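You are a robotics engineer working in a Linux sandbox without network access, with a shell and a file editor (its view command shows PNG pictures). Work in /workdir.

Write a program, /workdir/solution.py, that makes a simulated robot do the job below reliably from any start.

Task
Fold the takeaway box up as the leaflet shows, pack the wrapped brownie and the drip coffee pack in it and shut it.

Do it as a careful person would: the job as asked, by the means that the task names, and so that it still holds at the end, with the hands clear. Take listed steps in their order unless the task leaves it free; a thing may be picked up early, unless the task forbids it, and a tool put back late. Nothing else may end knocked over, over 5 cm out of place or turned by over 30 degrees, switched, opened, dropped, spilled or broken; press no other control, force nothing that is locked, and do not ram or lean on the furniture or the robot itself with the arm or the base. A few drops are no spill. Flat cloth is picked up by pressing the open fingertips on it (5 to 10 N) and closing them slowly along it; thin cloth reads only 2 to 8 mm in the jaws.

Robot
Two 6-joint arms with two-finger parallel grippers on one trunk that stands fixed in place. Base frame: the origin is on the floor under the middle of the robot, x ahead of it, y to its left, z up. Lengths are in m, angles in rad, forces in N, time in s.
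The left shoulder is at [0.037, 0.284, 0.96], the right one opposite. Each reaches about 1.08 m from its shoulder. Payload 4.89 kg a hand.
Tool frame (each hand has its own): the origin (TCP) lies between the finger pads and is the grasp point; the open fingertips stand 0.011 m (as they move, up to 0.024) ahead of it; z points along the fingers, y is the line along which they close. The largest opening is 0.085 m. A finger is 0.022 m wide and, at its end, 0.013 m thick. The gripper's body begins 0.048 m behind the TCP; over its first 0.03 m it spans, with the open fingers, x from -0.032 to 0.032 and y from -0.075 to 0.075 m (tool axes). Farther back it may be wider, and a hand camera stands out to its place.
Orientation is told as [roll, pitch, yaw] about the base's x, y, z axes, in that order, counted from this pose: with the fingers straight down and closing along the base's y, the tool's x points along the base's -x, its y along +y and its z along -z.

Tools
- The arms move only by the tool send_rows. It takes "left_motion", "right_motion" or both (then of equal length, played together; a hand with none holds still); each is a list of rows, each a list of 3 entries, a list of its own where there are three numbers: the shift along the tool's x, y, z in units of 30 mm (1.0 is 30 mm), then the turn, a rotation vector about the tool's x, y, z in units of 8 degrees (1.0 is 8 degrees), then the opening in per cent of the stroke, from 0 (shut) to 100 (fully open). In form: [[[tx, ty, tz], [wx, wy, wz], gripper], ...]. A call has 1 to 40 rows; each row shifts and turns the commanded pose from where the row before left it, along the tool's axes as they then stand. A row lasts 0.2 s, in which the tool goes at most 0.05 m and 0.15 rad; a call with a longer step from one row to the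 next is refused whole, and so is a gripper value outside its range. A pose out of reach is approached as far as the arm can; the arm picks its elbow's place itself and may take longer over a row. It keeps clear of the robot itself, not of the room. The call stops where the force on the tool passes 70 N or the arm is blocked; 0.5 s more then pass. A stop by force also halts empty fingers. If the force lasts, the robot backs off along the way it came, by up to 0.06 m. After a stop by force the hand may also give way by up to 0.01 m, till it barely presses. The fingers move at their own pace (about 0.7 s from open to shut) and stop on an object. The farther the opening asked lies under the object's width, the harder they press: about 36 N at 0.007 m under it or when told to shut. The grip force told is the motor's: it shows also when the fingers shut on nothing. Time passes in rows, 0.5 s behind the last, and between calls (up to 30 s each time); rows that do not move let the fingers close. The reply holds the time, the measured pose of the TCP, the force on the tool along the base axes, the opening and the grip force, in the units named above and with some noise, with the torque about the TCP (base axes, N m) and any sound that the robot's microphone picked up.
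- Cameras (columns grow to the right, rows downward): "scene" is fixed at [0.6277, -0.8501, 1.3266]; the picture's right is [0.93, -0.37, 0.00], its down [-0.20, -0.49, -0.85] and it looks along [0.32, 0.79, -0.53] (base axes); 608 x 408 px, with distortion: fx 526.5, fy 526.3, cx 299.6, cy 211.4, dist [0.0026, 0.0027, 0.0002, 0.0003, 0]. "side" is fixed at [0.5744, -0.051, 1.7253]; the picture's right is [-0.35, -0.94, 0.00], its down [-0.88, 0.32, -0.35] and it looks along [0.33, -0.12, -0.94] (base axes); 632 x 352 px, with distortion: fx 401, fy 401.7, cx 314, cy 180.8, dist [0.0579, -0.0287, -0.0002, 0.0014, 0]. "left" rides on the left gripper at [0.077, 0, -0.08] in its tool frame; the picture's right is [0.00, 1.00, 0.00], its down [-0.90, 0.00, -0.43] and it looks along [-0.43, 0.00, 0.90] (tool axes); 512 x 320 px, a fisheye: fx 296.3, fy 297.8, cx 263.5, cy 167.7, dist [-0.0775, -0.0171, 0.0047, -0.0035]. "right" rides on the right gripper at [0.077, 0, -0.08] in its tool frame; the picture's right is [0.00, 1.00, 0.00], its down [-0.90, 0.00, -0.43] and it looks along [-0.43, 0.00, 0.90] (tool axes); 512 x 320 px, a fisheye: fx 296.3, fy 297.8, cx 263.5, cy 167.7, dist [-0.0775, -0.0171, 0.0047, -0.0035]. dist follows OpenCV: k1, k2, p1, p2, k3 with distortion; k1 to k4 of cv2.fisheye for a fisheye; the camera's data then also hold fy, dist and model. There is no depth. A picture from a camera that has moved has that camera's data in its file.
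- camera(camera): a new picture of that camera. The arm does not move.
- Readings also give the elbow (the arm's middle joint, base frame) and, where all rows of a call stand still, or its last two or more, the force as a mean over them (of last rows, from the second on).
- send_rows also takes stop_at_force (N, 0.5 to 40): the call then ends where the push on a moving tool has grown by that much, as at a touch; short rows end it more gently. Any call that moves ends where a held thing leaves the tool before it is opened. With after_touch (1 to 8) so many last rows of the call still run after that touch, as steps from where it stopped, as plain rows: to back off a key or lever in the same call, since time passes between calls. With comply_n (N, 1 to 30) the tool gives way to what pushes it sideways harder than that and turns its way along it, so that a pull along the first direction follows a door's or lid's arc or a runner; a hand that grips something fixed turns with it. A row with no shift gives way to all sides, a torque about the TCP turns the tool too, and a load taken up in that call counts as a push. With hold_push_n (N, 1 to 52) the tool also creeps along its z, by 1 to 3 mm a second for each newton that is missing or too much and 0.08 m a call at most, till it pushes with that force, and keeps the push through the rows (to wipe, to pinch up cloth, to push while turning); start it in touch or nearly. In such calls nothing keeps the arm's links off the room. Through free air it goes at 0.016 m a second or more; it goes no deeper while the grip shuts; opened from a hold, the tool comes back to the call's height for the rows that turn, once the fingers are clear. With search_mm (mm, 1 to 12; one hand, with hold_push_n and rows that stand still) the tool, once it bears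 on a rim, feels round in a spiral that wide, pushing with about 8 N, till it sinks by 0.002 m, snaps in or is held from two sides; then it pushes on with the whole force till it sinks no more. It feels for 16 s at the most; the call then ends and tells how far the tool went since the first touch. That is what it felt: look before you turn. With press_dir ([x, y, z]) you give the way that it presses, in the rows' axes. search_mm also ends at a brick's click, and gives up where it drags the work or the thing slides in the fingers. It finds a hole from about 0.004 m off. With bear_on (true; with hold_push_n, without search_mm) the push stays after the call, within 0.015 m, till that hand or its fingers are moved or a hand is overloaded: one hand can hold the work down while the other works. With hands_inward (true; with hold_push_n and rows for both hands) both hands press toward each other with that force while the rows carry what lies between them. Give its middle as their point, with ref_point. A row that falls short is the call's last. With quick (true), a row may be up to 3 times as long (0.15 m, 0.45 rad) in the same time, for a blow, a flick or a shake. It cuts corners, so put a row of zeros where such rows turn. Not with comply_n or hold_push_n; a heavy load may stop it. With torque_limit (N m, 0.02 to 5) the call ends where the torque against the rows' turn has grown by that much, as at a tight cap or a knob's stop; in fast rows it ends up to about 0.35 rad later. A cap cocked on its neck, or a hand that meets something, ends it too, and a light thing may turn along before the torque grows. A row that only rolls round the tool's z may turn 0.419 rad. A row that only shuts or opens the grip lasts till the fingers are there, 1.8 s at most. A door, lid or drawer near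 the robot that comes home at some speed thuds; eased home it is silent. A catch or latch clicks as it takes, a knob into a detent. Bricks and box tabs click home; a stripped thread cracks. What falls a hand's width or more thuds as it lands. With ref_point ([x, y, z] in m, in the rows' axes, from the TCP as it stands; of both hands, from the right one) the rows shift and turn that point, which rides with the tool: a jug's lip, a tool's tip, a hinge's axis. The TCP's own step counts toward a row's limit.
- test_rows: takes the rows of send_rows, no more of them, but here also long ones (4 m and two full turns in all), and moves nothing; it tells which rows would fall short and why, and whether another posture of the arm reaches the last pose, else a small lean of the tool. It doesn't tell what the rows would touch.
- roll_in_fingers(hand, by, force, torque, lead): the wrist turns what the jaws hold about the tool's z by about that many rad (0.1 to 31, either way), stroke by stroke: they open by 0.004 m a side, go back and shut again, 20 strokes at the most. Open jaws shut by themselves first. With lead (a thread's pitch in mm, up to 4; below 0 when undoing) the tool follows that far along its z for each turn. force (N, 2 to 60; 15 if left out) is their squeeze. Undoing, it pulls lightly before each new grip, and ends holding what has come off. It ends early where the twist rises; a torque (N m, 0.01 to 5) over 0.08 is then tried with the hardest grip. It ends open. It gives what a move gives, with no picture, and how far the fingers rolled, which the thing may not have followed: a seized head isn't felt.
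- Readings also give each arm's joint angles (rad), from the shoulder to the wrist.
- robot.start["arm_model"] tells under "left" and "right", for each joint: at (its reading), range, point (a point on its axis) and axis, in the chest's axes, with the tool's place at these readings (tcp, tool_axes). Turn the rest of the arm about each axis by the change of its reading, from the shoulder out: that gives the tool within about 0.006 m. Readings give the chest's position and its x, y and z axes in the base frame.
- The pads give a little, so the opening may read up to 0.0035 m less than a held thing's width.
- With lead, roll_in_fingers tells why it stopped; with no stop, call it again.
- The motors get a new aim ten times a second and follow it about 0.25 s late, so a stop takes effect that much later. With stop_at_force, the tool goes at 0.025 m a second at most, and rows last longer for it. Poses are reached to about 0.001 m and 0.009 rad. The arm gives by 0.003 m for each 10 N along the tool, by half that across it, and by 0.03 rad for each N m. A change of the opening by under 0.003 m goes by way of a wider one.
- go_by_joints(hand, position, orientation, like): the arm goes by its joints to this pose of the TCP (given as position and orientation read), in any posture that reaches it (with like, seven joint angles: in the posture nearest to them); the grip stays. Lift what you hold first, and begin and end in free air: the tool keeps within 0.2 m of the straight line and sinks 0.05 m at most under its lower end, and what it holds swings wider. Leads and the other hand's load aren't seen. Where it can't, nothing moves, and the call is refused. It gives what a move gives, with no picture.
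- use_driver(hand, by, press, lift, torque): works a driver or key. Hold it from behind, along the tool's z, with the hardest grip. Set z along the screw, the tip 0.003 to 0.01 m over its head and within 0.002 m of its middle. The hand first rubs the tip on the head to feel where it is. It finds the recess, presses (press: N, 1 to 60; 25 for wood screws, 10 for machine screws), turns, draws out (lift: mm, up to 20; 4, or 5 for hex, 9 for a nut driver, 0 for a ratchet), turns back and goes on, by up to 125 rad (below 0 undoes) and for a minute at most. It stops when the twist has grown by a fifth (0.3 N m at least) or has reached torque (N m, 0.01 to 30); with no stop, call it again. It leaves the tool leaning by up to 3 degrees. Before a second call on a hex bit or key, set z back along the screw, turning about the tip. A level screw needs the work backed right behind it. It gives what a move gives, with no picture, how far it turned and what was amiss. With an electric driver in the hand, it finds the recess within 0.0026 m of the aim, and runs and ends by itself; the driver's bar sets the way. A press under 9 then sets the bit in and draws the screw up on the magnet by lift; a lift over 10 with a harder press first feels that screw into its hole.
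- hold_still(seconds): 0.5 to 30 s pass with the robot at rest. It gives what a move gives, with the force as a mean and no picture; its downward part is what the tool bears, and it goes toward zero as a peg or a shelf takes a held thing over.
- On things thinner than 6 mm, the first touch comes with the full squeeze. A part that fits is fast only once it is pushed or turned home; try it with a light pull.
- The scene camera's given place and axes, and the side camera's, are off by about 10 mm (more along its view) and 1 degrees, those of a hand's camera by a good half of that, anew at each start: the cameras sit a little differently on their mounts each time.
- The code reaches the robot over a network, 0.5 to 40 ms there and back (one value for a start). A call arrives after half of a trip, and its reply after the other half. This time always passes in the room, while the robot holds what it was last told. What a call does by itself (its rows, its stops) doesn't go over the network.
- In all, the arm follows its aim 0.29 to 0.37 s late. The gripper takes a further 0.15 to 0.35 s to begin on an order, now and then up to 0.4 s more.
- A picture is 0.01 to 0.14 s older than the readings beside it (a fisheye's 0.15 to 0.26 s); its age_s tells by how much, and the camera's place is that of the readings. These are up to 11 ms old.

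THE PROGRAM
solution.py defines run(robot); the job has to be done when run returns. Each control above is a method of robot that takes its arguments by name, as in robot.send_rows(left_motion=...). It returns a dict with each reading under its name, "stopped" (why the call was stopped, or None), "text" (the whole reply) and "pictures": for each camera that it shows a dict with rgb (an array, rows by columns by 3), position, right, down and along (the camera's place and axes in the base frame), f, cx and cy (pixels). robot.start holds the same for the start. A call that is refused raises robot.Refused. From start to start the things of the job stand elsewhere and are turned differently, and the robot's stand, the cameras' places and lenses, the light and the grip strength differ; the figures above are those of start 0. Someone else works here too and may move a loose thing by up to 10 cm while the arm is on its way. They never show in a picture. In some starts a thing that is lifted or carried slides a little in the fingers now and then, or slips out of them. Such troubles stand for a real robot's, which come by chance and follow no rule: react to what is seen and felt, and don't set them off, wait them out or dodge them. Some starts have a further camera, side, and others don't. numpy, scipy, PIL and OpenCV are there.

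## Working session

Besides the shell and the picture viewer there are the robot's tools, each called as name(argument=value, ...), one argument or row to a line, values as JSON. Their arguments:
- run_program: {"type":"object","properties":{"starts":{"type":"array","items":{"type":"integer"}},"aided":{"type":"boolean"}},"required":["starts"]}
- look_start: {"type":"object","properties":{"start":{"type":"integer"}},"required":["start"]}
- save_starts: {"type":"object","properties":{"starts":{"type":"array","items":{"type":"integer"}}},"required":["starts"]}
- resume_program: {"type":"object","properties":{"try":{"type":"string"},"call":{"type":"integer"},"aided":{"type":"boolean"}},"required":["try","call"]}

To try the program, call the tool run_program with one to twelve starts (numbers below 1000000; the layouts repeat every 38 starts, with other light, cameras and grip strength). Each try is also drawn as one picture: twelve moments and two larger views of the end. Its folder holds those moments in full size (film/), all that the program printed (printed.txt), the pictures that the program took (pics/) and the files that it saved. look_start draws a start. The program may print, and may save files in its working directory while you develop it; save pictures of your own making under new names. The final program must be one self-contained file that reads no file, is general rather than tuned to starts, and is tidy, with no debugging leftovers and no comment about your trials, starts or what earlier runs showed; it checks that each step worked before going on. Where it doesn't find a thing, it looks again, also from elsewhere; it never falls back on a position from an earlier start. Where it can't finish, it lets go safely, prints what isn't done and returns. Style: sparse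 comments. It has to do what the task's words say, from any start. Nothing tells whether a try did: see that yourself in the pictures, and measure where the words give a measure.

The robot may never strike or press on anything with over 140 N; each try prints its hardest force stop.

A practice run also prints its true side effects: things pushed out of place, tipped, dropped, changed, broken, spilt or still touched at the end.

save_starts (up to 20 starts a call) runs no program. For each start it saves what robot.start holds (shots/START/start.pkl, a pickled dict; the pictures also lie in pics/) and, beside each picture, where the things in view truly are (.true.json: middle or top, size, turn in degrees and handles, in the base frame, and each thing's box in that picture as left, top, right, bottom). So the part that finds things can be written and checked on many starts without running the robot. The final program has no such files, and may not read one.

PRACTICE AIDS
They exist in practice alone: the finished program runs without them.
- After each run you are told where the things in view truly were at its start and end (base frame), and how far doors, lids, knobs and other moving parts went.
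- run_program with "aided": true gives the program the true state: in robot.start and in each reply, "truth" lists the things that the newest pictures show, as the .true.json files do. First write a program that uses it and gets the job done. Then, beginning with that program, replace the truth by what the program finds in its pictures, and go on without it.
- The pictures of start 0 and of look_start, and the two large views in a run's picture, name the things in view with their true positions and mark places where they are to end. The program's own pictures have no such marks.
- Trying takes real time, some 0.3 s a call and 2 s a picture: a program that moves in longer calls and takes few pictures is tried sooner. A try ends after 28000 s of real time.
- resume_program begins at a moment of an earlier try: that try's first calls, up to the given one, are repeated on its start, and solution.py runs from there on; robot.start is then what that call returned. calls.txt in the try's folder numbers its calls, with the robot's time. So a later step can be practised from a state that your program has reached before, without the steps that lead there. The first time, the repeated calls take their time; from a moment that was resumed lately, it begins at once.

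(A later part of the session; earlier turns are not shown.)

View /tmp/ends087.png

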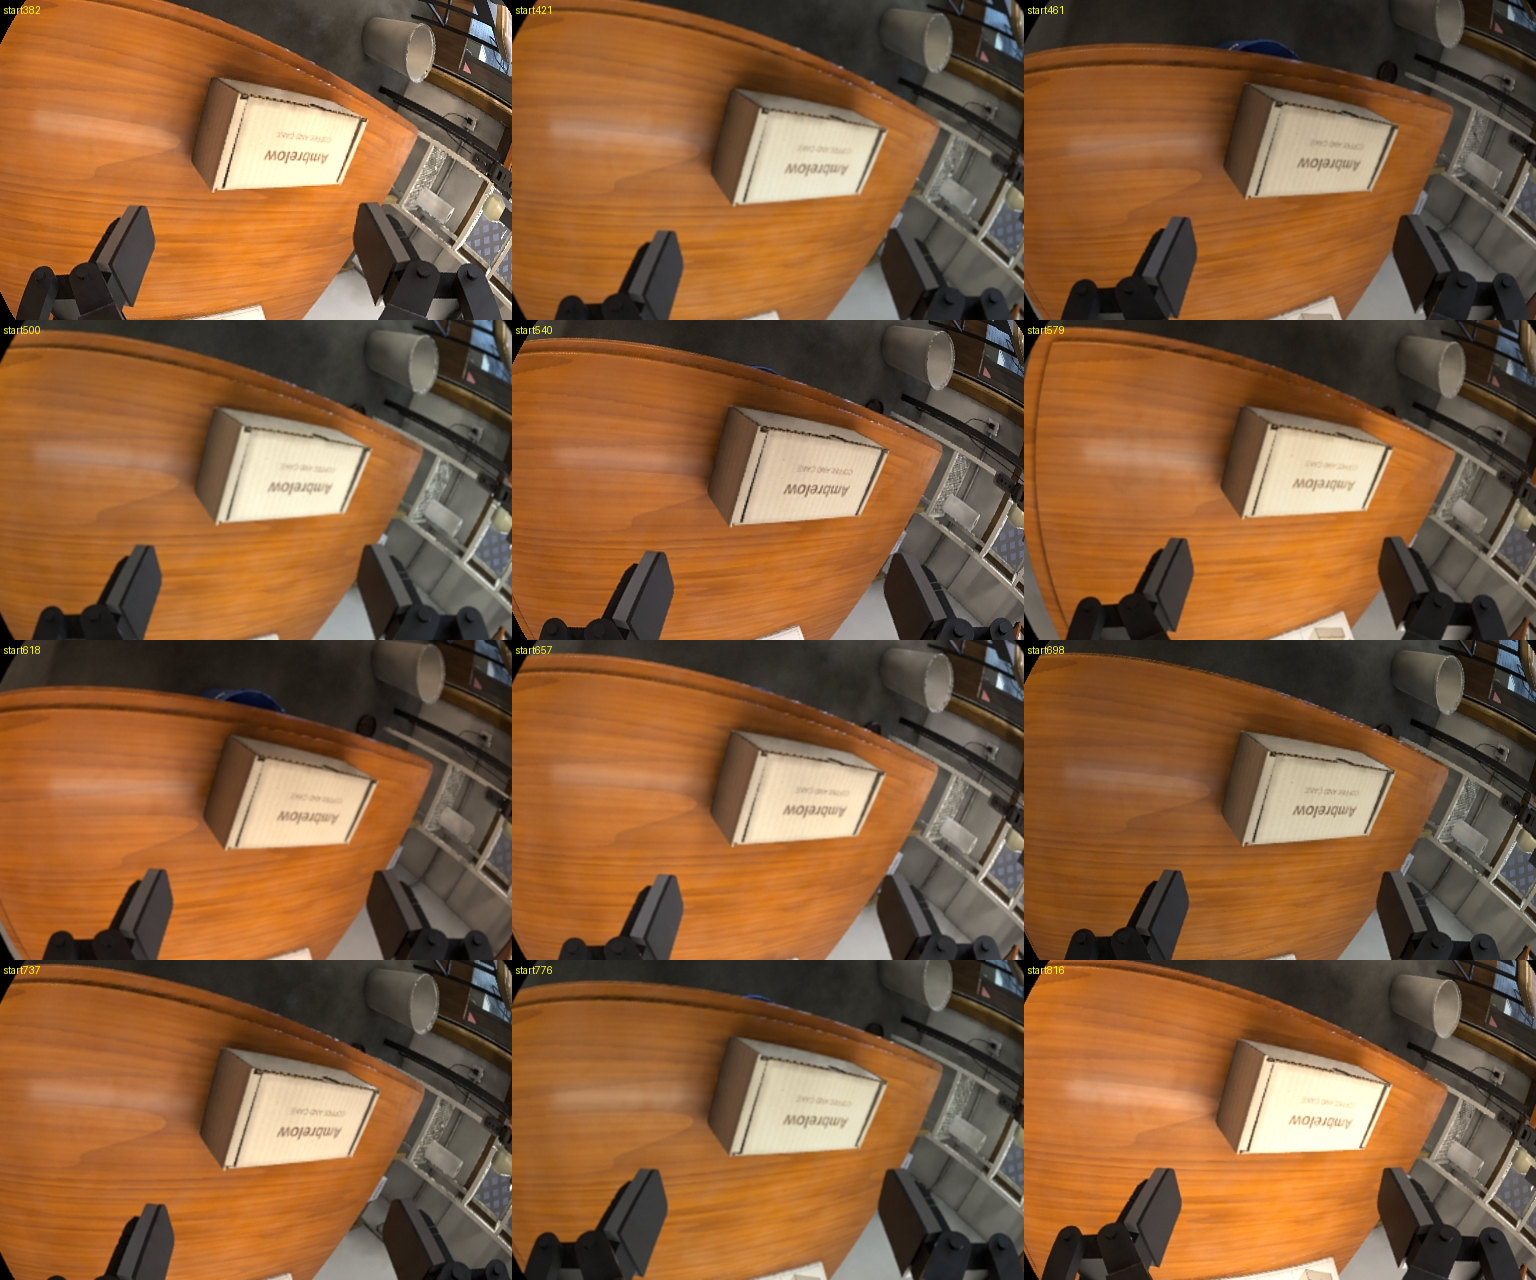

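run_program(
  starts=[969,1008,1047,1086,1125,1164,1204,1243,1282,1321,1361,1400],
)

```text
start 969: the program ran to its end; ended at 1027 s after 517 calls; force stops 0; side effects: none; picture: runs/088_start969/film.png
truly, at the start (base frame, m): takeaway box middle [0.8, 0.01, 0.749], turned -90.0 degrees; wrapped brownie middle [0.872, 0.296, 0.756], turned -9.0 degrees; takeaway box inside top [0.804, 0.01, 0.751], turned -90.0 degrees; drip coffee pack middle [0.992, -0.231, 0.756], turned 104.0 degrees; takeaway box right inner wall middle [0.8, -0.171, 0.749], turned to -0.0 degrees (shut 90.0, open 0.0); takeaway box left inner wall middle [0.8, 0.191, 0.749], turned to -0.0 degrees (shut 90.0, open 0.0); takeaway box right wall top middle [0.8, -0.14, 0.749], turned to -0.0 degrees (shut 90.0, open 0.0); takeaway box right front ear middle [0.729, -0.094, 0.749], turned to -0.0 degrees (shut 90.0, open 0.0); takeaway box left wall top middle [0.8, 0.16, 0.749], turned to -0.0 degrees (shut 90.0, open 0.0); takeaway box right outer wall middle [0.8, -0.108, 0.749], turned to 0.0 degrees (shut 90.0, open 0.0); takeaway box left front ear middle [0.729, 0.114, 0.749], turned to -0.0 degrees (shut 90.0, open 0.0); takeaway box left outer wall middle [0.8, 0.128, 0.749], turned to 0.0 degrees (shut 90.0, open 0.0); takeaway box right back ear middle [0.871, -0.094, 0.749], turned to 0.0 degrees (shut 90.0, open 0.0)
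truly, at the end (base frame, m): takeaway box middle [0.745, 0.005, 0.749], turned -92.0 degrees; wrapped brownie middle [0.744, 0.011, 0.775], turned -92.0 degrees; takeaway box inside top [0.749, 0.004, 0.751], turned -92.0 degrees; drip coffee pack middle [0.744, -0.007, 0.759], turned 88.0 degrees; takeaway box right wall top middle [0.743, -0.081, 0.808], turned to 83.4 degrees (shut 90.0, open 0.0); takeaway box left wall top middle [0.748, 0.09, 0.808], turned to 82.3 degrees (shut 90.0, open 0.0); takeaway box right front ear middle [0.718, -0.08, 0.777], turned to 89.3 degrees (shut 90.0, open 0.0); takeaway box left front ear middle [0.722, 0.09, 0.777], turned to 89.3 degrees (shut 90.0, open 0.0); takeaway box right outer wall middle [0.743, -0.084, 0.779], turned to 89.5 degrees (shut 90.0, open 0.0); takeaway box left outer wall middle [0.748, 0.093, 0.779], turned to 89.6 degrees (shut 90.0, open 0.0); takeaway box right inner wall middle [0.743, -0.077, 0.78], turned to 95.8 degrees (shut 90.0, open 0.0); takeaway box right lid wing middle [0.745, -0.071, 0.786], turned to 93.2 degrees (shut 90.0, open 0.0); takeaway box left inner wall middle [0.747, 0.086, 0.78], turned to 96.9 degrees (shut 90.0, open 0.0); takeaway box left lid wing middle [0.749, 0.08, 0.786], turned to 93.3 degrees (shut 90.0, open 0.0); takeaway box right back ear middle [0.768, -0.081, 0.777], turned to 89.3 degrees (shut 90.0, open 0.0); takeaway box left back ear middle [0.772, 0.089, 0.777], turned to 89.3 degrees (shut 90.0, open 0.0)
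truly, parts that move: takeaway box right inner wall turns from 90 (shut) to 0 (open) degrees: -0 at the start, -0.2 to 109 on the way, 95.8 at the end; takeaway box left inner wall turns from 90 (shut) to 0 (open) degrees: -0 at the start, -0 to 109.3 on the way, 96.9 at the end; takeaway box right wall top turns from 90 (shut) to 0 (open) degrees: -0 at the start, -0.2 to 99.2 on the way, 83.4 at the end; takeaway box right front ear turns from 90 (shut) to 0 (open) degrees: -0 at the start, -68.9 to 154.5 on the way, 89.3 at the end; takeaway box left wall top turns from 90 (shut) to 0 (open) degrees: -0 at the start, -0 to 98.5 on the way, 82.3 at the end; takeaway box right outer wall turns from 90 (shut) to 0 (open) degrees: 0 at the start, -0.1 to 90.5 on the way, 89.5 at the end; takeaway box left front ear turns from 90 (shut) to 0 (open) degrees: -0 at the start, -71.9 to 152.2 on the way, 89.3 at the end; takeaway box left outer wall turns from 90 (shut) to 0 (open) degrees: 0 at the start, -0.1 to 90.5 on the way, 89.6 at the end
The box is folded, packed and shut.

start 1008: the program ran to its end; ended at 873 s after 437 calls; force stops 0; side effects: none; picture: runs/088_start1008/film.png
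truly, at the start (base frame, m): takeaway box middle [0.75, 0.06, 0.749], turned -90.0 degrees; wrapped brownie middle [0.957, 0.269, 0.756], turned -82.0 degrees; takeaway box inside top [0.754, 0.06, 0.751], turned -90.0 degrees; drip coffee pack middle [0.864, -0.208, 0.756], turned 149.0 degrees; takeaway box left front ear middle [0.679, 0.164, 0.749], turned to -0.0 degrees (shut 90.0, open 0.0); takeaway box left inner wall middle [0.75, 0.241, 0.749], turned to -0.0 degrees (shut 90.0, open 0.0); takeaway box left wall top middle [0.75, 0.21, 0.749], turned to -0.0 degrees (shut 90.0, open 0.0); takeaway box left outer wall middle [0.75, 0.178, 0.749], turned to 0.0 degrees (shut 90.0, open 0.0); takeaway box front wall middle [0.677, 0.06, 0.749], turned to 0.0 degrees (shut 90.0, open 0.0); takeaway box left back ear middle [0.821, 0.164, 0.749], turned to 0.0 degrees (shut 90.0, open 0.0)
truly, at the end (base frame, m): takeaway box middle [0.696, 0.038, 0.749], turned -86.0 degrees; wrapped brownie middle [0.697, 0.038, 0.775], turned -86.0 degrees; takeaway box inside top [0.7, 0.039, 0.751], turned -86.0 degrees; drip coffee pack middle [0.696, 0.032, 0.759], turned -86.0 degrees; takeaway box left wall top middle [0.689, 0.123, 0.808], turned to 82.1 degrees (shut 90.0, open 0.0); takeaway box right wall top middle [0.702, -0.047, 0.808], turned to 83.5 degrees (shut 90.0, open 0.0); takeaway box right front ear middle [0.677, -0.048, 0.777], turned to 89.3 degrees (shut 90.0, open 0.0); takeaway box left front ear middle [0.664, 0.121, 0.777], turned to 89.3 degrees (shut 90.0, open 0.0); takeaway box left outer wall middle [0.689, 0.127, 0.779], turned to 89.6 degrees (shut 90.0, open 0.0); takeaway box right outer wall middle [0.702, -0.05, 0.779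], turned to 89.5 degrees (shut 90.0, open 0.0); takeaway box left inner wall middle [0.69, 0.119, 0.78], turned to 97.1 degrees (shut 90.0, open 0.0); takeaway box left lid wing middle [0.693, 0.114, 0.785], turned to 92.5 degrees (shut 90.0, open 0.0); takeaway box right inner wall middle [0.702, -0.043, 0.78], turned to 95.7 degrees (shut 90.0, open 0.0); takeaway box right lid wing middle [0.704, -0.037, 0.785], turned to 93.1 degrees (shut 90.0, open 0.0); takeaway box left back ear middle [0.714, 0.125, 0.777], turned to 89.3 degrees (shut 90.0, open 0.0); takeaway box right back ear middle [0.727, -0.045, 0.777], turned to 89.3 degrees (shut 90.0, open 0.0)
truly, parts that move: takeaway box left front ear turns from 90 (shut) to 0 (open) degrees: -0 at the start, -71.4 to 151 on the way, 89.3 at the end; takeaway box left inner wall turns from 90 (shut) to 0 (open) degrees: -0 at the start, -0 to 107.7 on the way, 97.1 at the end; takeaway box left wall top turns from 90 (shut) to 0 (open) degrees: -0 at the start, -0 to 92.4 on the way, 82.1 at the end; takeaway box left outer wall turns from 90 (shut) to 0 (open) degrees: 0 at the start, -0.1 to 90.5 on the way, 89.6 at the end; takeaway box front wall turns from 90 (shut) to 0 (open) degrees: 0 at the start, 0 to 158.9 on the way, 89.9 at the end; takeaway box left back ear turns from 90 (shut) to 0 (open) degrees: 0 at the start, -77.7 to 150.6 on the way, 89.3 at the end; takeaway box right inner wall turns from 90 (shut) to 0 (open) degrees: -0 at the start, -0 to 106.8 on the way, 95.7 at the end; takeaway box right wall top turns from 90 (shut) to 0 (open) degrees: -0 at the start, -0.1 to 98.3 on the way, 83.5 at the end
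The box is folded, packed and shut.

start 1047: the program ran to its end; ended at 912 s after 445 calls; force stops 0; side effects: none; picture: runs/088_start1047/film.png
truly, at the start (base frame, m): takeaway box middle [0.747, 0.04, 0.749], turned -84.0 degrees; wrapped brownie middle [0.967, 0.276, 0.756], turned 149.0 degrees; takeaway box inside top [0.751, 0.04, 0.751], turned -84.0 degrees; drip coffee pack middle [0.864, -0.237, 0.756], turned -170.0 degrees
truly, at the end (base frame, m): takeaway box middle [0.699, 0.036, 0.749], turned -87.0 degrees; wrapped brownie middle [0.698, 0.039, 0.775], turned 93.0 degrees; takeaway box inside top [0.703, 0.037, 0.751], turned -87.0 degrees; drip coffee pack middle [0.699, 0.026, 0.759], turned -87.0 degrees; takeaway box left wall top middle [0.695, 0.122, 0.808], turned to 82.5 degrees (shut 90.0, open 0.0); takeaway box right wall top middle [0.703, -0.049, 0.808], turned to 83.2 degrees (shut 90.0, open 0.0); takeaway box right front ear middle [0.678, -0.05, 0.777], turned to 89.3 degrees (shut 90.0, open 0.0); takeaway box left front ear middle [0.669, 0.12, 0.777], turned to 89.3 degrees (shut 90.0, open 0.0); takeaway box left outer wall middle [0.694, 0.125, 0.779], turned to 89.6 degrees (shut 90.0, open 0.0); takeaway box right outer wall middle [0.703, -0.052, 0.779], turned to 89.5 degrees (shut 90.0, open 0.0); takeaway box left inner wall middle [0.695, 0.118, 0.78], turned to 96.7 degrees (shut 90.0, open 0.0); takeaway box right inner wall middle [0.703, -0.045, 0.78], turned to 96.0 degrees (shut 90.0, open 0.0); takeaway box left lid wing middle [0.698, 0.112, 0.785], turned to 93.2 degrees (shut 90.0, open 0.0); takeaway box right lid wing middle [0.705, -0.039, 0.785], turned to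 92.4 degrees (shut 90.0, open 0.0); takeaway box left back ear middle [0.719, 0.123, 0.777], turned to 89.3 degrees (shut 90.0, open 0.0); takeaway box right back ear middle [0.728, -0.047, 0.777], turned to 89.3 degrees (shut 90.0, open 0.0)
truly, parts that move: takeaway box left inner wall turns from 90 (shut) to 0 (open) degrees: -0 at the start, -0.2 to 108.7 on the way, 96.7 at the end; takeaway box right wall top turns from 90 (shut) to 0 (open) degrees: -0 at the start, -0 to 99 on the way, 83.2 at the end; takeaway box left wall top turns from 90 (shut) to 0 (open) degrees: -0 at the start, -0.1 to 98.3 on the way, 82.5 at the end; takeaway box right front ear turns from 90 (shut) to 0 (open) degrees: -0 at the start, -68.2 to 153.3 on the way, 89.3 at the end; takeaway box right inner wall turns from 90 (shut) to 0 (open) degrees: -0 at the start, -0 to 107.8 on the way, 96 at the end; takeaway box right outer wall turns from 90 (shut) to 0 (open) degrees: 0 at the start, 0 to 90.5 on the way, 89.5 at the end; takeaway box left outer wall turns from 90 (shut) to 0 (open) degrees: 0 at the start, -0.1 to 90.5 on the way, 89.6 at the end; takeaway box left front ear turns from 90 (shut) to 0 (open) degrees: -0 at the start, -70.7 to 151.9 on the way, 89.3 at the end
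The box is folded, packed and shut.

start 1086: the program ran to its end; ended at 944 s after 465 calls; force stops 0; side effects: none; picture: runs/088_start1086/film.png
truly, at the start (base frame, m): takeaway box middle [0.75, -0.04, 0.749], turned -90.0 degrees; wrapped brownie middle [0.934, 0.233, 0.756], turned 59.0 degrees; takeaway box inside top [0.754, -0.04, 0.751], turned -90.0 degrees; drip coffee pack middle [0.897, -0.31, 0.756], turned -106.0 degrees; takeaway box left inner wall middle [0.75, 0.141, 0.749], turned to -0.0 degrees (shut 90.0, open 0.0); takeaway box right inner wall middle [0.75, -0.221, 0.749], turned to -0.0 degrees (shut 90.0, open 0.0); takeaway box left wall top middle [0.75, 0.11, 0.749], turned to -0.0 degrees (shut 90.0, open 0.0); takeaway box right wall top middle [0.75, -0.19, 0.749], turned to -0.0 degrees (shut 90.0, open 0.0); takeaway box right front ear middle [0.679, -0.144, 0.749], turned to -0.0 degrees (shut 90.0, open 0.0); takeaway box right outer wall middle [0.75, -0.158, 0.749], turned to 0.0 degrees (shut 90.0, open 0.0); takeaway box left outer wall middle [0.75, 0.078, 0.749], turned to 0.0 degrees (shut 90.0, open 0.0); takeaway box left front ear middle [0.679, 0.064, 0.749], turned to -0.0 degrees (shut 90.0, open 0.0); takeaway box left back ear middle [0.821, 0.064, 0.749], turned to 0.0 degrees (shut 90.0, open 0.0); takeaway box right back ear middle [0.821, -0.144, 0.749], turned to 0.0 degrees (shut 90.0, open 0.0); takeaway box front wall middle [0.677, -0.04, 0.749], turned to 0.0 degrees (shut 90.0, open 0.0); takeaway box left lid wing middle [0.894, 0.058, 0.749], turned to 0.0 degrees (shut 90.0, open 0.0)
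truly, at the end (base frame, m): takeaway box middle [0.707, -0.044, 0.749], turned -88.0 degrees; wrapped brownie middle [0.706, -0.038, 0.775], turned -88.0 degrees; takeaway box inside top [0.711, -0.044, 0.751], turned -88.0 degrees; drip coffee pack middle [0.707, -0.053, 0.759], turned -88.0 degrees; takeaway box right wall top middle [0.711, -0.129, 0.808], turned to 83.7 degrees (shut 90.0, open 0.0); takeaway box left wall top middle [0.704, 0.041, 0.808], turned to 84.4 degrees (shut 90.0, open 0.0); takeaway box right front ear middle [0.685, -0.13, 0.777], turned to 89.3 degrees (shut 90.0, open 0.0); takeaway box right outer wall middle [0.711, -0.132, 0.779], turned to 89.5 degrees (shut 90.0, open 0.0); takeaway box left front ear middle [0.678, 0.04, 0.777], turned to 89.3 degrees (shut 90.0, open 0.0); takeaway box right inner wall middle [0.711, -0.125, 0.78], turned to 95.5 degrees (shut 90.0, open 0.0); takeaway box right lid wing middle [0.712, -0.12, 0.785], turned to 91.9 degrees (shut 90.0, open 0.0); takeaway box left outer wall middle [0.703, 0.045, 0.779], turned to 89.5 degrees (shut 90.0, open 0.0); takeaway box left inner wall middle [0.704, 0.038, 0.78], turned to 94.9 degrees (shut 90.0, open 0.0); takeaway box left lid wing middle [0.706, 0.032, 0.785], turned to 92.6 degrees (shut 90.0, open 0.0); takeaway box right back ear middle [0.735, -0.128, 0.776], turned to 89.4 degrees (shut 90.0, open 0.0); takeaway box left back ear middle [0.728, 0.042, 0.776], turned to 89.3 degrees (shut 90.0, open 0.0)
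truly, parts that move: takeaway box left inner wall turns from 90 (shut) to 0 (open) degrees: -0 at the start, -0 to 108.5 on the way, 94.9 at the end; takeaway box right inner wall turns from 90 (shut) to 0 (open) degrees: -0 at the start, -0.4 to 108.3 on the way, 95.5 at the end; takeaway box left wall top turns from 90 (shut) to 0 (open) degrees: -0 at the start, -0 to 98.4 on the way, 84.4 at the end; takeaway box right wall top turns from 90 (shut) to 0 (open) degrees: -0 at the start, -0.2 to 99.3 on the way, 83.7 at the end; takeaway box right front ear turns from 90 (shut) to 0 (open) degrees: -0 at the start, -66.5 to 154 on the way, 89.3 at the end; takeaway box right outer wall turns from 90 (shut) to 0 (open) degrees: 0 at the start, -0.1 to 90.5 on the way, 89.5 at the end; takeaway box left outer wall turns from 90 (shut) to 0 (open) degrees: 0 at the start, -0.1 to 90.5 on the way, 89.5 at the end; takeaway box left front ear turns from 90 (shut) to 0 (open) degrees: -0 at the start, -70.3 to 151.7 on the way, 89.3 at the end
The box is folded, packed and shut.

start 1125: the program ran to its end; ended at 910 s after 438 calls; force stops 0; side effects: none; picture: runs/088_start1125/film.png
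truly, at the start (base frame, m): takeaway box middle [0.75, 0.01, 0.749], turned -90.0 degrees; wrapped brownie middle [0.885, 0.276, 0.756], turned -91.0 degrees; takeaway box inside top [0.754, 0.01, 0.751], turned -90.0 degrees; drip coffee pack middle [0.939, -0.258, 0.756], turned -31.0 degrees; takeaway box left front ear middle [0.679, 0.114, 0.749], turned to -0.0 degrees (shut 90.0, open 0.0); takeaway box left inner wall middle [0.75, 0.191, 0.749], turned to -0.0 degrees (shut 90.0, open 0.0); takeaway box left wall top middle [0.75, 0.16, 0.749], turned to -0.0 degrees (shut 90.0, open 0.0); takeaway box left outer wall middle [0.75, 0.128, 0.749], turned to 0.0 degrees (shut 90.0, open 0.0); takeaway box right inner wall middle [0.75, -0.171, 0.749], turned to -0.0 degrees (shut 90.0, open 0.0); takeaway box right wall top middle [0.75, -0.14, 0.749], turned to -0.0 degrees (shut 90.0, open 0.0); takeaway box front wall middle [0.677, 0.01, 0.749], turned to 0.0 degrees (shut 90.0, open 0.0); takeaway box right outer wall middle [0.75, -0.108, 0.749], turned to 0.0 degrees (shut 90.0, open 0.0); takeaway box right front ear middle [0.679, -0.094, 0.749], turned to -0.0 degrees (shut 90.0, open 0.0); takeaway box left back ear middle [0.821, 0.114, 0.749], turned to 0.0 degrees (shut 90.0, open 0.0); takeaway box right back ear middle [0.821, -0.094, 0.749], turned to 0.0 degrees (shut 90.0, open 0.0)
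truly, at the end (base frame, m): takeaway box middle [0.707, 0.009, 0.749], turned -87.0 degrees; wrapped brownie middle [0.706, 0.012, 0.775], turned -86.0 degrees; takeaway box inside top [0.711, 0.009, 0.751], turned -87.0 degrees; drip coffee pack middle [0.707, -0.001, 0.759], turned 94.0 degrees; takeaway box left wall top middle [0.702, 0.094, 0.808], turned to 84.7 degrees (shut 90.0, open 0.0); takeaway box right wall top middle [0.712, -0.076, 0.808], turned to 84.4 degrees (shut 90.0, open 0.0); takeaway box right front ear middle [0.686, -0.077, 0.777], turned to 89.3 degrees (shut 90.0, open 0.0); takeaway box left front ear middle [0.676, 0.092, 0.777], turned to 89.6 degrees (shut 90.0, open 0.0); takeaway box left outer wall middle [0.702, 0.097, 0.779], turned to 89.5 degrees (shut 90.0, open 0.0); takeaway box right outer wall middle [0.712, -0.079, 0.779], turned to 89.5 degrees (shut 90.0, open 0.0); takeaway box left inner wall middle [0.702, 0.09, 0.78], turned to 94.5 degrees (shut 90.0, open 0.0); takeaway box left lid wing middle [0.704, 0.085, 0.786], turned to 92.9 degrees (shut 90.0, open 0.0); takeaway box right inner wall middle [0.711, -0.072, 0.78], turned to 94.9 degrees (shut 90.0, open 0.0); takeaway box right lid wing middle [0.713, -0.067, 0.786], turned to 93.0 degrees (shut 90.0, open 0.0); takeaway box left back ear middle [0.726, 0.095, 0.776], turned to 89.3 degrees (shut 90.0, open 0.0); takeaway box right back ear middle [0.736, -0.075, 0.776], turned to 89.3 degrees (shut 90.0, open 0.0)
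truly, parts that move: takeaway box left front ear turns from 90 (shut) to 0 (open) degrees: -0 at the start, -71.7 to 155.4 on the way, 89.6 at the end; takeaway box left inner wall turns from 90 (shut) to 0 (open) degrees: -0 at the start, -0.3 to 104.4 on the way, 94.5 at the end; takeaway box left wall top turns from 90 (shut) to 0 (open) degrees: -0 at the start, -0.1 to 99.1 on the way, 84.7 at the end; takeaway box left outer wall turns from 90 (shut) to 0 (open) degrees: 0 at the start, -0.1 to 90.5 on the way, 89.5 at the end; takeaway box right inner wall turns from 90 (shut) to 0 (open) degrees: -0 at the start, -0 to 103.4 on the way, 94.9 at the end; takeaway box right wall top turns from 90 (shut) to 0 (open) degrees: -0 at the start, -0 to 98.2 on the way, 84.4 at the end; takeaway box front wall turns from 90 (shut) to 0 (open) degrees: 0 at the start, 0 to 158.9 on the way, 89.1 at the end; takeaway box right outer wall turns from 90 (shut) to 0 (open) degrees: 0 at the start, 0 to 90.5 on the way, 89.5 at the end
The box is folded, packed and shut.

start 1164: the program ran to its end; ended at 920 s after 459 calls; force stops 0; side effects: none; picture: runs/088_start1164/film.png
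truly, at the start (base frame, m): takeaway box middle [0.75, -0.14, 0.749], turned -90.0 degrees; wrapped brownie middle [0.91, 0.095, 0.756], turned -130.0 degrees; takeaway box inside top [0.754, -0.14, 0.751], turned -90.0 degrees; drip coffee pack middle [0.933, -0.352, 0.756], turned -79.0 degrees; takeaway box right front ear middle [0.679, -0.244, 0.749], turned to -0.0 degrees (shut 90.0, open 0.0); takeaway box right wall top middle [0.75, -0.29, 0.749], turned to -0.0 degrees (shut 90.0, open 0.0); takeaway box right inner wall middle [0.75, -0.321, 0.749], turned to -0.0 degrees (shut 90.0, open 0.0); takeaway box right outer wall middle [0.75, -0.258, 0.749], turned to 0.0 degrees (shut 90.0, open 0.0); takeaway box front wall middle [0.677, -0.14, 0.749], turned to 0.0 degrees (shut 90.0, open 0.0); takeaway box left inner wall middle [0.75, 0.041, 0.749], turned to -0.0 degrees (shut 90.0, open 0.0); takeaway box right back ear middle [0.821, -0.244, 0.749], turned to 0.0 degrees (shut 90.0, open 0.0); takeaway box left wall top middle [0.75, 0.01, 0.749], turned to -0.0 degrees (shut 90.0, open 0.0); takeaway box left front ear middle [0.679, -0.036, 0.749], turned to -0.0 degrees (shut 90.0, open 0.0); takeaway box left outer wall middle [0.75, -0.022, 0.749], turned to 0.0 degrees (shut 90.0, open 0.0); takeaway box back wall middle [0.823, -0.14, 0.749], turned to -0.0 degrees (shut 90.0, open 0.0); box board middle [0.835, -0.14, 0.744], turned -90.0 degrees
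truly, at the end (base frame, m): takeaway box middle [0.689, -0.143, 0.749], turned -86.0 degrees; wrapped brownie middle [0.689, -0.135, 0.775], turned 94.0 degrees; takeaway box inside top [0.693, -0.143, 0.751], turned -86.0 degrees; drip coffee pack middle [0.689, -0.154, 0.759], turned 94.0 degrees; takeaway box left wall top middle [0.684, -0.058, 0.808], turned to 82.9 degrees (shut 90.0, open 0.0); takeaway box right wall top middle [0.695, -0.228, 0.808], turned to 86.8 degrees (shut 90.0, open 0.0); takeaway box left front ear middle [0.659, -0.06, 0.777], turned to 89.6 degrees (shut 90.0, open 0.0); takeaway box right front ear middle [0.669, -0.23, 0.777], turned to 89.3 degrees (shut 90.0, open 0.0); takeaway box left outer wall middle [0.684, -0.055, 0.779], turned to 89.6 degrees (shut 90.0, open 0.0); takeaway box left inner wall middle [0.684, -0.062, 0.78], turned to 96.3 degrees (shut 90.0, open 0.0); takeaway box right outer wall middle [0.695, -0.232, 0.779], turned to 89.5 degrees (shut 90.0, open 0.0); takeaway box left lid wing middle [0.687, -0.068, 0.785], turned to 93.5 degrees (shut 90.0, open 0.0); takeaway box right inner wall middle [0.695, -0.225, 0.78], turned to 92.5 degrees (shut 90.0, open 0.0); takeaway box right lid wing middle [0.696, -0.219, 0.785], turned to 92.9 degrees (shut 90.0, open 0.0); takeaway box left back ear middle [0.709, -0.057, 0.776], turned to 89.4 degrees (shut 90.0, open 0.0); takeaway box right back ear middle [0.719, -0.227, 0.776], turned to 89.3 degrees (shut 90.0, open 0.0)
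truly, parts that move: takeaway box right front ear turns from 90 (shut) to 0 (open) degrees: -0 at the start, -69 to 151.6 on the way, 89.3 at the end; takeaway box right wall top turns from 90 (shut) to 0 (open) degrees: -0 at the start, -0.4 to 98.9 on the way, 86.8 at the end; takeaway box right inner wall turns from 90 (shut) to 0 (open) degrees: -0 at the start, -0.4 to 103.1 on the way, 92.5 at the end; takeaway box right outer wall turns from 90 (shut) to 0 (open) degrees: 0 at the start, -0.1 to 90.5 on the way, 89.5 at the end; takeaway box front wall turns from 90 (shut) to 0 (open) degrees: 0 at the start, 0 to 159 on the way, 89.1 at the end; takeaway box left inner wall turns from 90 (shut) to 0 (open) degrees: -0 at the start, -0 to 104.7 on the way, 96.3 at the end; takeaway box right back ear turns from 90 (shut) to 0 (open) degrees: 0 at the start, -72.8 to 152.6 on the way, 89.3 at the end; takeaway box left wall top turns from 90 (shut) to 0 (open) degrees: -0 at the start, -0 to 99.2 on the way, 82.9 at the end
The box is folded, packed and shut.

start 1204: the program ran to its end; ended at 925 s after 455 calls; force stops 0; side effects: none; picture: runs/088_start1204/film.png
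truly, at the start (base frame, m): takeaway box middle [0.74, 0.063, 0.749], turned -91.0 degrees; wrapped brownie middle [0.9, 0.287, 0.756], turned 39.0 degrees; takeaway box inside top [0.744, 0.063, 0.751], turned -91.0 degrees; drip coffee pack middle [0.887, -0.214, 0.756], turned -82.0 degrees; takeaway box right inner wall middle [0.739, -0.118, 0.749], turned to -0.0 degrees (shut 90.0, open 0.0); takeaway box right front ear middle [0.668, -0.04, 0.749], turned to -0.0 degrees (shut 90.0, open 0.0); takeaway box right wall top middle [0.739, -0.087, 0.749], turned to -0.0 degrees (shut 90.0, open 0.0); takeaway box right outer wall middle [0.739, -0.055, 0.749], turned to 0.0 degrees (shut 90.0, open 0.0)
truly, at the end (base frame, m): takeaway box middle [0.694, 0.043, 0.749], turned -87.0 degrees; wrapped brownie middle [0.693, 0.05, 0.775], turned -87.0 degrees; takeaway box inside top [0.698, 0.043, 0.751], turned -87.0 degrees; drip coffee pack middle [0.693, 0.035, 0.759], turned -89.0 degrees; takeaway box left wall top middle [0.69, 0.128, 0.808], turned to 84.9 degrees (shut 90.0, open 0.0); takeaway box right wall top middle [0.698, -0.042, 0.808], turned to 82.0 degrees (shut 90.0, open 0.0); takeaway box right front ear middle [0.672, -0.043, 0.777], turned to 89.3 degrees (shut 90.0, open 0.0); takeaway box left front ear middle [0.664, 0.127, 0.777], turned to 89.4 degrees (shut 90.0, open 0.0); takeaway box left outer wall middle [0.69, 0.131, 0.779], turned to 89.5 degrees (shut 90.0, open 0.0); takeaway box right outer wall middle [0.698, -0.046, 0.779], turned to 89.6 degrees (shut 90.0, open 0.0); takeaway box left inner wall middle [0.69, 0.124, 0.78], turned to 94.3 degrees (shut 90.0, open 0.0); takeaway box right inner wall middle [0.698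, -0.038, 0.78], turned to 97.2 degrees (shut 90.0, open 0.0); takeaway box left lid wing middle [0.692, 0.119, 0.785], turned to 93.2 degrees (shut 90.0, open 0.0); takeaway box right lid wing middle [0.699, -0.033, 0.785], turned to 91.8 degrees (shut 90.0, open 0.0); takeaway box left back ear middle [0.714, 0.129, 0.776], turned to 89.3 degrees (shut 90.0, open 0.0); takeaway box right back ear middle [0.722, -0.041, 0.776], turned to 89.4 degrees (shut 90.0, open 0.0)
truly, parts that move: takeaway box right inner wall turns from 90 (shut) to 0 (open) degrees: -0 at the start, -0 to 107.8 on the way, 97.2 at the end; takeaway box right front ear turns from 90 (shut) to 0 (open) degrees: -0 at the start, -68.7 to 155.1 on the way, 89.3 at the end; takeaway box right wall top turns from 90 (shut) to 0 (open) degrees: -0 at the start, -0 to 99 on the way, 82 at the end; takeaway box right outer wall turns from 90 (shut) to 0 (open) degrees: 0 at the start, -0.1 to 90.5 on the way, 89.6 at the end; takeaway box left inner wall turns from 90 (shut) to 0 (open) degrees: -0 at the start, -0 to 107.1 on the way, 94.3 at the end; takeaway box left wall top turns from 90 (shut) to 0 (open) degrees: -0 at the start, -0 to 98.2 on the way, 84.9 at the end; takeaway box left outer wall turns from 90 (shut) to 0 (open) degrees: 0 at the start, -0.1 to 90.5 on the way, 89.5 at the end; takeaway box left front ear turns from 90 (shut) to 0 (open) degrees: -0 at the start, -71.2 to 151.4 on the way, 89.4 at the end
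The box is folded, packed and shut.

start 1243: the program ran to its end; ended at 942 s after 471 calls; force stops 0; side effects: none; picture: runs/088_start1243/film.png
truly, at the start (base frame, m): takeaway box middle [0.75, -0.043, 0.749], turned -90.0 degrees; wrapped brownie middle [0.853, 0.209, 0.756], turned -124.0 degrees; takeaway box inside top [0.754, -0.043, 0.751], turned -90.0 degrees; drip coffee pack middle [0.911, -0.264, 0.756], turned 98.0 degrees; takeaway box left inner wall middle [0.749, 0.139, 0.749], turned to -0.0 degrees (shut 90.0, open 0.0); takeaway box left wall top middle [0.749, 0.107, 0.749], turned to -0.0 degrees (shut 90.0, open 0.0); takeaway box left front ear middle [0.678, 0.061, 0.749], turned to -0.0 degrees (shut 90.0, open 0.0); takeaway box left outer wall middle [0.749, 0.075, 0.749], turned to 0.0 degrees (shut 90.0, open 0.0); takeaway box left back ear middle [0.821, 0.061, 0.749], turned to 0.0 degrees (shut 90.0, open 0.0); takeaway box right inner wall middle [0.75, -0.224, 0.749], turned to -0.0 degrees (shut 90.0, open 0.0); takeaway box right front ear middle [0.678, -0.146, 0.749], turned to -0.0 degrees (shut 90.0, open 0.0); takeaway box right wall top middle [0.75, -0.192, 0.749], turned to -0.0 degrees (shut 90.0, open 0.0); takeaway box right outer wall middle [0.75, -0.16, 0.749], turned to 0.0 degrees (shut 90.0, open 0.0); takeaway box front wall middle [0.677, -0.043, 0.749], turned to 0.0 degrees (shut 90.0, open 0.0); takeaway box left lid wing middle [0.893, 0.055, 0.749], turned to 0.0 degrees (shut 90.0, open 0.0); takeaway box right back ear middle [0.821, -0.146, 0.749], turned to 0.0 degrees (shut 90.0, open 0.0)
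truly, at the end (base frame, m): takeaway box middle [0.699, -0.066, 0.749], turned -86.0 degrees; wrapped brownie middle [0.697, -0.058, 0.775], turned 94.0 degrees; takeaway box inside top [0.703, -0.065, 0.751], turned -86.0 degrees; drip coffee pack middle [0.699, -0.074, 0.759], turned 94.0 degrees; takeaway box left wall top middle [0.694, 0.019, 0.808], turned to 83.5 degrees (shut 90.0, open 0.0); takeaway box right wall top middle [0.705, -0.151, 0.808], turned to 84.1 degrees (shut 90.0, open 0.0); takeaway box right front ear middle [0.679, -0.152, 0.777], turned to 89.3 degrees (shut 90.0, open 0.0); takeaway box left front ear middle [0.669, 0.018, 0.777], turned to 89.5 degrees (shut 90.0, open 0.0); takeaway box left outer wall middle [0.694, 0.023, 0.779], turned to 89.6 degrees (shut 90.0, open 0.0); takeaway box right outer wall middle [0.705, -0.154, 0.779], turned to 89.5 degrees (shut 90.0, open 0.0); takeaway box left inner wall middle [0.694, 0.016, 0.78], turned to 95.8 degrees (shut 90.0, open 0.0); takeaway box left lid wing middle [0.697, 0.01, 0.786], turned to 94.8 degrees (shut 90.0, open 0.0); takeaway box right inner wall middle [0.704, -0.147, 0.78], turned to 95.1 degrees (shut 90.0, open 0.0); takeaway box right lid wing middle [0.706, -0.14, 0.786], turned to 95.6 degrees (shut 90.0, open 0.0); takeaway box left back ear middle [0.719, 0.021, 0.777], turned to 89.3 degrees (shut 90.0, open 0.0); takeaway box right back ear middle [0.729, -0.149, 0.777], turned to 89.3 degrees (shut 90.0, open 0.0)
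truly, parts that move: takeaway box left inner wall turns from 90 (shut) to 0 (open) degrees: -0 at the start, -0 to 108.4 on the way, 95.8 at the end; takeaway box left wall top turns from 90 (shut) to 0 (open) degrees: -0 at the start, -0 to 98.7 on the way, 83.5 at the end; takeaway box left front ear turns from 90 (shut) to 0 (open) degrees: -0 at the start, -72.6 to 155.2 on the way, 89.5 at the end; takeaway box left outer wall turns from 90 (shut) to 0 (open) degrees: 0 at the start, -0.1 to 90.5 on the way, 89.6 at the end; takeaway box left back ear turns from 90 (shut) to 0 (open) degrees: 0 at the start, -76.2 to 151.2 on the way, 89.3 at the end; takeaway box right inner wall turns from 90 (shut) to 0 (open) degrees: -0 at the start, -0 to 109.2 on the way, 95.1 at the end; takeaway box right front ear turns from 90 (shut) to 0 (open) degrees: -0 at the start, -68 to 152.2 on the way, 89.3 at the end; takeaway box right wall top turns from 90 (shut) to 0 (open) degrees: -0 at the start, -0 to 98.1 on the way, 84.1 at the end
The box is folded, packed and shut.

start 1282: the program ran to its end; ended at 880 s after 447 calls; force stops 0; side effects: none; picture: runs/088_start1282/film.png
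truly, at the start (base frame, m): takeaway box middle [0.719, 0.041, 0.749], turned -91.0 degrees; wrapped brownie middle [0.904, 0.273, 0.756], turned 32.0 degrees; takeaway box inside top [0.723, 0.041, 0.751], turned -91.0 degrees; drip coffee pack middle [0.886, -0.198, 0.756], turned -60.0 degrees; takeaway box right inner wall middle [0.715, -0.14, 0.749], turned to -0.0 degrees (shut 90.0, open 0.0); takeaway box left front ear middle [0.65, 0.146, 0.749], turned to -0.0 degrees (shut 90.0, open 0.0); takeaway box right wall top middle [0.716, -0.109, 0.749], turned to -0.0 degrees (shut 90.0, open 0.0); takeaway box right front ear middle [0.646, -0.061, 0.749], turned to -0.0 degrees (shut 90.0, open 0.0); takeaway box right outer wall middle [0.717, -0.076, 0.749], turned to 0.0 degrees (shut 90.0, open 0.0); takeaway box left inner wall middle [0.723, 0.222, 0.749], turned to -0.0 degrees (shut 90.0, open 0.0); takeaway box left wall top middle [0.722, 0.191, 0.749], turned to -0.0 degrees (shut 90.0, open 0.0); takeaway box left outer wall middle [0.721, 0.158, 0.749], turned to 0.0 degrees (shut 90.0, open 0.0); takeaway box front wall middle [0.646, 0.043, 0.749], turned to 0.0 degrees (shut 90.0, open 0.0); takeaway box right back ear middle [0.788, -0.064, 0.749], turned to 0.0 degrees (shut 90.0, open 0.0); takeaway box left back ear middle [0.792, 0.143, 0.749], turned to 0.0 degrees (shut 90.0, open 0.0)
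truly, at the end (base frame, m): takeaway box middle [0.693, 0.039, 0.749], turned -86.0 degrees; wrapped brownie middle [0.692, 0.044, 0.775], turned -86.0 degrees; takeaway box inside top [0.697, 0.039, 0.751], turned -86.0 degrees; drip coffee pack middle [0.693, 0.03, 0.759], turned 95.0 degrees; takeaway box left wall top middle [0.688, 0.124, 0.808], turned to 82.7 degrees (shut 90.0, open 0.0); takeaway box right wall top middle [0.698, -0.046, 0.808], turned to 84.4 degrees (shut 90.0, open 0.0); takeaway box left front ear middle [0.662, 0.122, 0.777], turned to 89.5 degrees (shut 90.0, open 0.0); takeaway box left outer wall middle [0.688, 0.127, 0.779], turned to 89.6 degrees (shut 90.0, open 0.0); takeaway box right front ear middle [0.673, -0.048, 0.777], turned to 89.3 degrees (shut 90.0, open 0.0); takeaway box left inner wall middle [0.688, 0.12, 0.78], turned to 96.5 degrees (shut 90.0, open 0.0); takeaway box left lid wing middle [0.69, 0.116, 0.785], turned to 89.5 degrees (shut 90.0, open 0.0); takeaway box right outer wall middle [0.698, -0.05, 0.779], turned to 89.5 degrees (shut 90.0, open 0.0); takeaway box right inner wall middle [0.698, -0.042, 0.78], turned to 94.8 degrees (shut 90.0, open 0.0); takeaway box right lid wing middle [0.7, -0.038, 0.785], turned to 88.9 degrees (shut 90.0, open 0.0); takeaway box left back ear middle [0.712, 0.125, 0.776], turned to 89.3 degrees (shut 90.0, open 0.0); takeaway box right back ear middle [0.723, -0.045, 0.776], turned to 89.3 degrees (shut 90.0, open 0.0)
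truly, parts that move: takeaway box right inner wall turns from 90 (shut) to 0 (open) degrees: -0 at the start, -0.5 to 108.6 on the way, 94.8 at the end; takeaway box left front ear turns from 90 (shut) to 0 (open) degrees: -0 at the start, -71.7 to 154.9 on the way, 89.5 at the end; takeaway box right wall top turns from 90 (shut) to 0 (open) degrees: -0 at the start, -0.3 to 98.6 on the way, 84.4 at the end; takeaway box right front ear turns from 90 (shut) to 0 (open) degrees: -0 at the start, -66.8 to 151.3 on the way, 89.3 at the end; takeaway box right outer wall turns from 90 (shut) to 0 (open) degrees: 0 at the start, -0.1 to 90.5 on the way, 89.5 at the end; takeaway box left inner wall turns from 90 (shut) to 0 (open) degrees: -0 at the start, -0 to 108.9 on the way, 96.5 at the end; takeaway box left wall top turns from 90 (shut) to 0 (open) degrees: -0 at the start, -0 to 99 on the way, 82.7 at the end; takeaway box left outer wall turns from 90 (shut) to 0 (open) degrees: 0 at the start, -0.1 to 90.5 on the way, 89.6 at the end
The box is folded, packed and shut.

start 1321: the program ran to its end; ended at 958 s after 487 calls; force stops 0; side effects: none; picture: runs/088_start1321/film.png
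truly, at the start (base frame, m): takeaway box middle [0.75, -0.14, 0.749], turned -90.0 degrees; wrapped brownie middle [0.918, 0.102, 0.756], turned -161.0 degrees; takeaway box inside top [0.754, -0.14, 0.751], turned -90.0 degrees; drip coffee pack middle [0.896, -0.404, 0.756], turned 58.0 degrees; takeaway box right inner wall middle [0.75, -0.321, 0.749], turned to -0.0 degrees (shut 90.0, open 0.0); takeaway box right wall top middle [0.75, -0.29, 0.749], turned to -0.0 degrees (shut 90.0, open 0.0); takeaway box right front ear middle [0.679, -0.244, 0.749], turned to -0.0 degrees (shut 90.0, open 0.0); takeaway box right outer wall middle [0.75, -0.258, 0.749], turned to 0.0 degrees (shut 90.0, open 0.0); takeaway box left front ear middle [0.679, -0.036, 0.749], turned to -0.0 degrees (shut 90.0, open 0.0); takeaway box left inner wall middle [0.75, 0.041, 0.749], turned to -0.0 degrees (shut 90.0, open 0.0); takeaway box left wall top middle [0.75, 0.01, 0.749], turned to -0.0 degrees (shut 90.0, open 0.0); takeaway box left outer wall middle [0.75, -0.022, 0.749], turned to 0.0 degrees (shut 90.0, open 0.0); takeaway box right back ear middle [0.821, -0.244, 0.749], turned to 0.0 degrees (shut 90.0, open 0.0); takeaway box front wall middle [0.677, -0.14, 0.749], turned to 0.0 degrees (shut 90.0, open 0.0)
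truly, at the end (base frame, m): takeaway box middle [0.697, -0.121, 0.749], turned -87.0 degrees; wrapped brownie middle [0.697, -0.118, 0.775], turned 93.0 degrees; takeaway box inside top [0.701, -0.121, 0.751], turned -87.0 degrees; drip coffee pack middle [0.698, -0.126, 0.759], turned 93.0 degrees; takeaway box left wall top middle [0.693, -0.036, 0.808], turned to 83.9 degrees (shut 90.0, open 0.0); takeaway box right wall top middle [0.701, -0.207, 0.808], turned to 83.7 degrees (shut 90.0, open 0.0); takeaway box left front ear middle [0.668, -0.038, 0.777], turned to 89.3 degrees (shut 90.0, open 0.0); takeaway box right front ear middle [0.676, -0.208, 0.777], turned to 89.3 degrees (shut 90.0, open 0.0); takeaway box left outer wall middle [0.693, -0.033, 0.779], turned to 89.5 degrees (shut 90.0, open 0.0); takeaway box left inner wall middle [0.693, -0.04, 0.78], turned to 95.4 degrees (shut 90.0, open 0.0); takeaway box right outer wall middle [0.702, -0.21, 0.779], turned to 89.5 degrees (shut 90.0, open 0.0); takeaway box left lid wing middle [0.696, -0.045, 0.785], turned to 92.9 degrees (shut 90.0, open 0.0); takeaway box right inner wall middle [0.701, -0.203, 0.78], turned to 95.6 degrees (shut 90.0, open 0.0); takeaway box right lid wing middle [0.704, -0.197, 0.785], turned to 92.1 degrees (shut 90.0, open 0.0); takeaway box left back ear middle [0.718, -0.035, 0.777], turned to 89.3 degrees (shut 90.0, open 0.0); takeaway box right back ear middle [0.726, -0.205, 0.777], turned to 89.3 degrees (shut 90.0, open 0.0)
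truly, parts that move: takeaway box right inner wall turns from 90 (shut) to 0 (open) degrees: -0 at the start, -0.1 to 108.8 on the way, 95.6 at the end; takeaway box right wall top turns from 90 (shut) to 0 (open) degrees: -0 at the start, -0.1 to 98.8 on the way, 83.7 at the end; takeaway box right front ear turns from 90 (shut) to 0 (open) degrees: -0 at the start, -68.1 to 152.7 on the way, 89.3 at the end; takeaway box right outer wall turns from 90 (shut) to 0 (open) degrees: 0 at the start, -0.1 to 90.5 on the way, 89.5 at the end; takeaway box left front ear turns from 90 (shut) to 0 (open) degrees: -0 at the start, -72.2 to 153.3 on the way, 89.3 at the end; takeaway box left inner wall turns from 90 (shut) to 0 (open) degrees: -0 at the start, -0 to 108.9 on the way, 95.4 at the end; takeaway box left wall top turns from 90 (shut) to 0 (open) degrees: -0 at the start, -0 to 99 on the way, 83.9 at the end; takeaway box left outer wall turns from 90 (shut) to 0 (open) degrees: 0 at the start, -0.1 to 90.5 on the way, 89.5 at the end
While trying to pack the brownie: the load slipped out of the fingers
The box is folded, packed and shut.

start 1361: the program ran to its end; ended at 1014 s after 540 calls; force stops 0; side effects: none; picture: runs/088_start1361/film.png
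truly, at the start (base frame, m): takeaway box middle [0.8, 0.01, 0.749], turned -90.0 degrees; wrapped brownie middle [0.894, 0.208, 0.756], turned 94.0 degrees; takeaway box inside top [0.804, 0.01, 0.751], turned -90.0 degrees; drip coffee pack middle [1.021, -0.182, 0.756], turned 1.0 degrees; takeaway box left front ear middle [0.729, 0.114, 0.749], turned to -0.0 degrees (shut 90.0, open 0.0); takeaway box right inner wall middle [0.8, -0.171, 0.749], turned to -0.0 degrees (shut 90.0, open 0.0); takeaway box left inner wall middle [0.8, 0.191, 0.749], turned to -0.0 degrees (shut 90.0, open 0.0); takeaway box right front ear middle [0.729, -0.094, 0.749], turned to -0.0 degrees (shut 90.0, open 0.0); takeaway box left wall top middle [0.8, 0.16, 0.749], turned to -0.0 degrees (shut 90.0, open 0.0); takeaway box right wall top middle [0.8, -0.14, 0.749], turned to -0.0 degrees (shut 90.0, open 0.0); takeaway box left outer wall middle [0.8, 0.128, 0.749], turned to 0.0 degrees (shut 90.0, open 0.0); takeaway box right outer wall middle [0.8, -0.108, 0.749], turned to 0.0 degrees (shut 90.0, open 0.0); takeaway box front wall middle [0.727, 0.01, 0.749], turned to 0.0 degrees (shut 90.0, open 0.0); takeaway box left back ear middle [0.871, 0.114, 0.749], turned to 0.0 degrees (shut 90.0, open 0.0); takeaway box right back ear middle [0.871, -0.094, 0.749], turned to 0.0 degrees (shut 90.0, open 0.0); takeaway box back wall middle [0.873, 0.01, 0.749], turned to -0.0 degrees (shut 90.0, open 0.0)
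truly, at the end (base frame, m): takeaway box middle [0.745, -0.074, 0.749], turned -92.0 degrees; wrapped brownie middle [0.744, -0.074, 0.775], turned 88.0 degrees; takeaway box inside top [0.749, -0.074, 0.751], turned -92.0 degrees; drip coffee pack middle [0.745, -0.082, 0.759], turned 87.0 degrees; takeaway box right wall top middle [0.742, -0.159, 0.808], turned to 83.7 degrees (shut 90.0, open 0.0); takeaway box left wall top middle [0.748, 0.011, 0.808], turned to 83.3 degrees (shut 90.0, open 0.0); takeaway box left front ear middle [0.723, 0.012, 0.777], turned to 89.6 degrees (shut 90.0, open 0.0); takeaway box right front ear middle [0.716, -0.158, 0.777], turned to 89.3 degrees (shut 90.0, open 0.0); takeaway box right outer wall middle [0.742, -0.162, 0.779], turned to 89.5 degrees (shut 90.0, open 0.0); takeaway box left outer wall middle [0.748, 0.015, 0.779], turned to 89.6 degrees (shut 90.0, open 0.0); takeaway box right inner wall middle [0.742, -0.155, 0.78], turned to 95.5 degrees (shut 90.0, open 0.0); takeaway box left inner wall middle [0.748, 0.008, 0.78], turned to 95.9 degrees (shut 90.0, open 0.0); takeaway box right lid wing middle [0.744, -0.15, 0.785], turned to 91.5 degrees (shut 90.0, open 0.0); takeaway box left lid wing middle [0.75, 0.002, 0.785], turned to 92.1 degrees (shut 90.0, open 0.0); takeaway box right back ear middle [0.766, -0.16, 0.776], turned to 89.4 degrees (shut 90.0, open 0.0); takeaway box left back ear middle [0.773, 0.01, 0.776], turned to 89.4 degrees (shut 90.0, open 0.0)
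truly, parts that move: takeaway box left front ear turns from 90 (shut) to 0 (open) degrees: -0 at the start, -71 to 154.1 on the way, 89.6 at the end; takeaway box right inner wall turns from 90 (shut) to 0 (open) degrees: -0 at the start, -0.4 to 103.8 on the way, 95.5 at the end; takeaway box left inner wall turns from 90 (shut) to 0 (open) degrees: -0 at the start, -0 to 109.3 on the way, 95.9 at the end; takeaway box right front ear turns from 90 (shut) to 0 (open) degrees: -0 at the start, -66.7 to 153.3 on the way, 89.3 at the end; takeaway box left wall top turns from 90 (shut) to 0 (open) degrees: -0 at the start, -0 to 98.2 on the way, 83.3 at the end; takeaway box right wall top turns from 90 (shut) to 0 (open) degrees: -0 at the start, -0.2 to 98.8 on the way, 83.7 at the end; takeaway box left outer wall turns from 90 (shut) to 0 (open) degrees: 0 at the start, -0.1 to 90.5 on the way, 89.6 at the end; takeaway box right outer wall turns from 90 (shut) to 0 (open) degrees: 0 at the start, 0 to 90.5 on the way, 89.5 at the end
While trying to fold the left ears: an ear jammed
The box is folded, packed and shut.

start 1400: the program ran to its end; ended at 904 s after 437 calls; force stops 0; side effects: none; picture: runs/088_start1400/film.png
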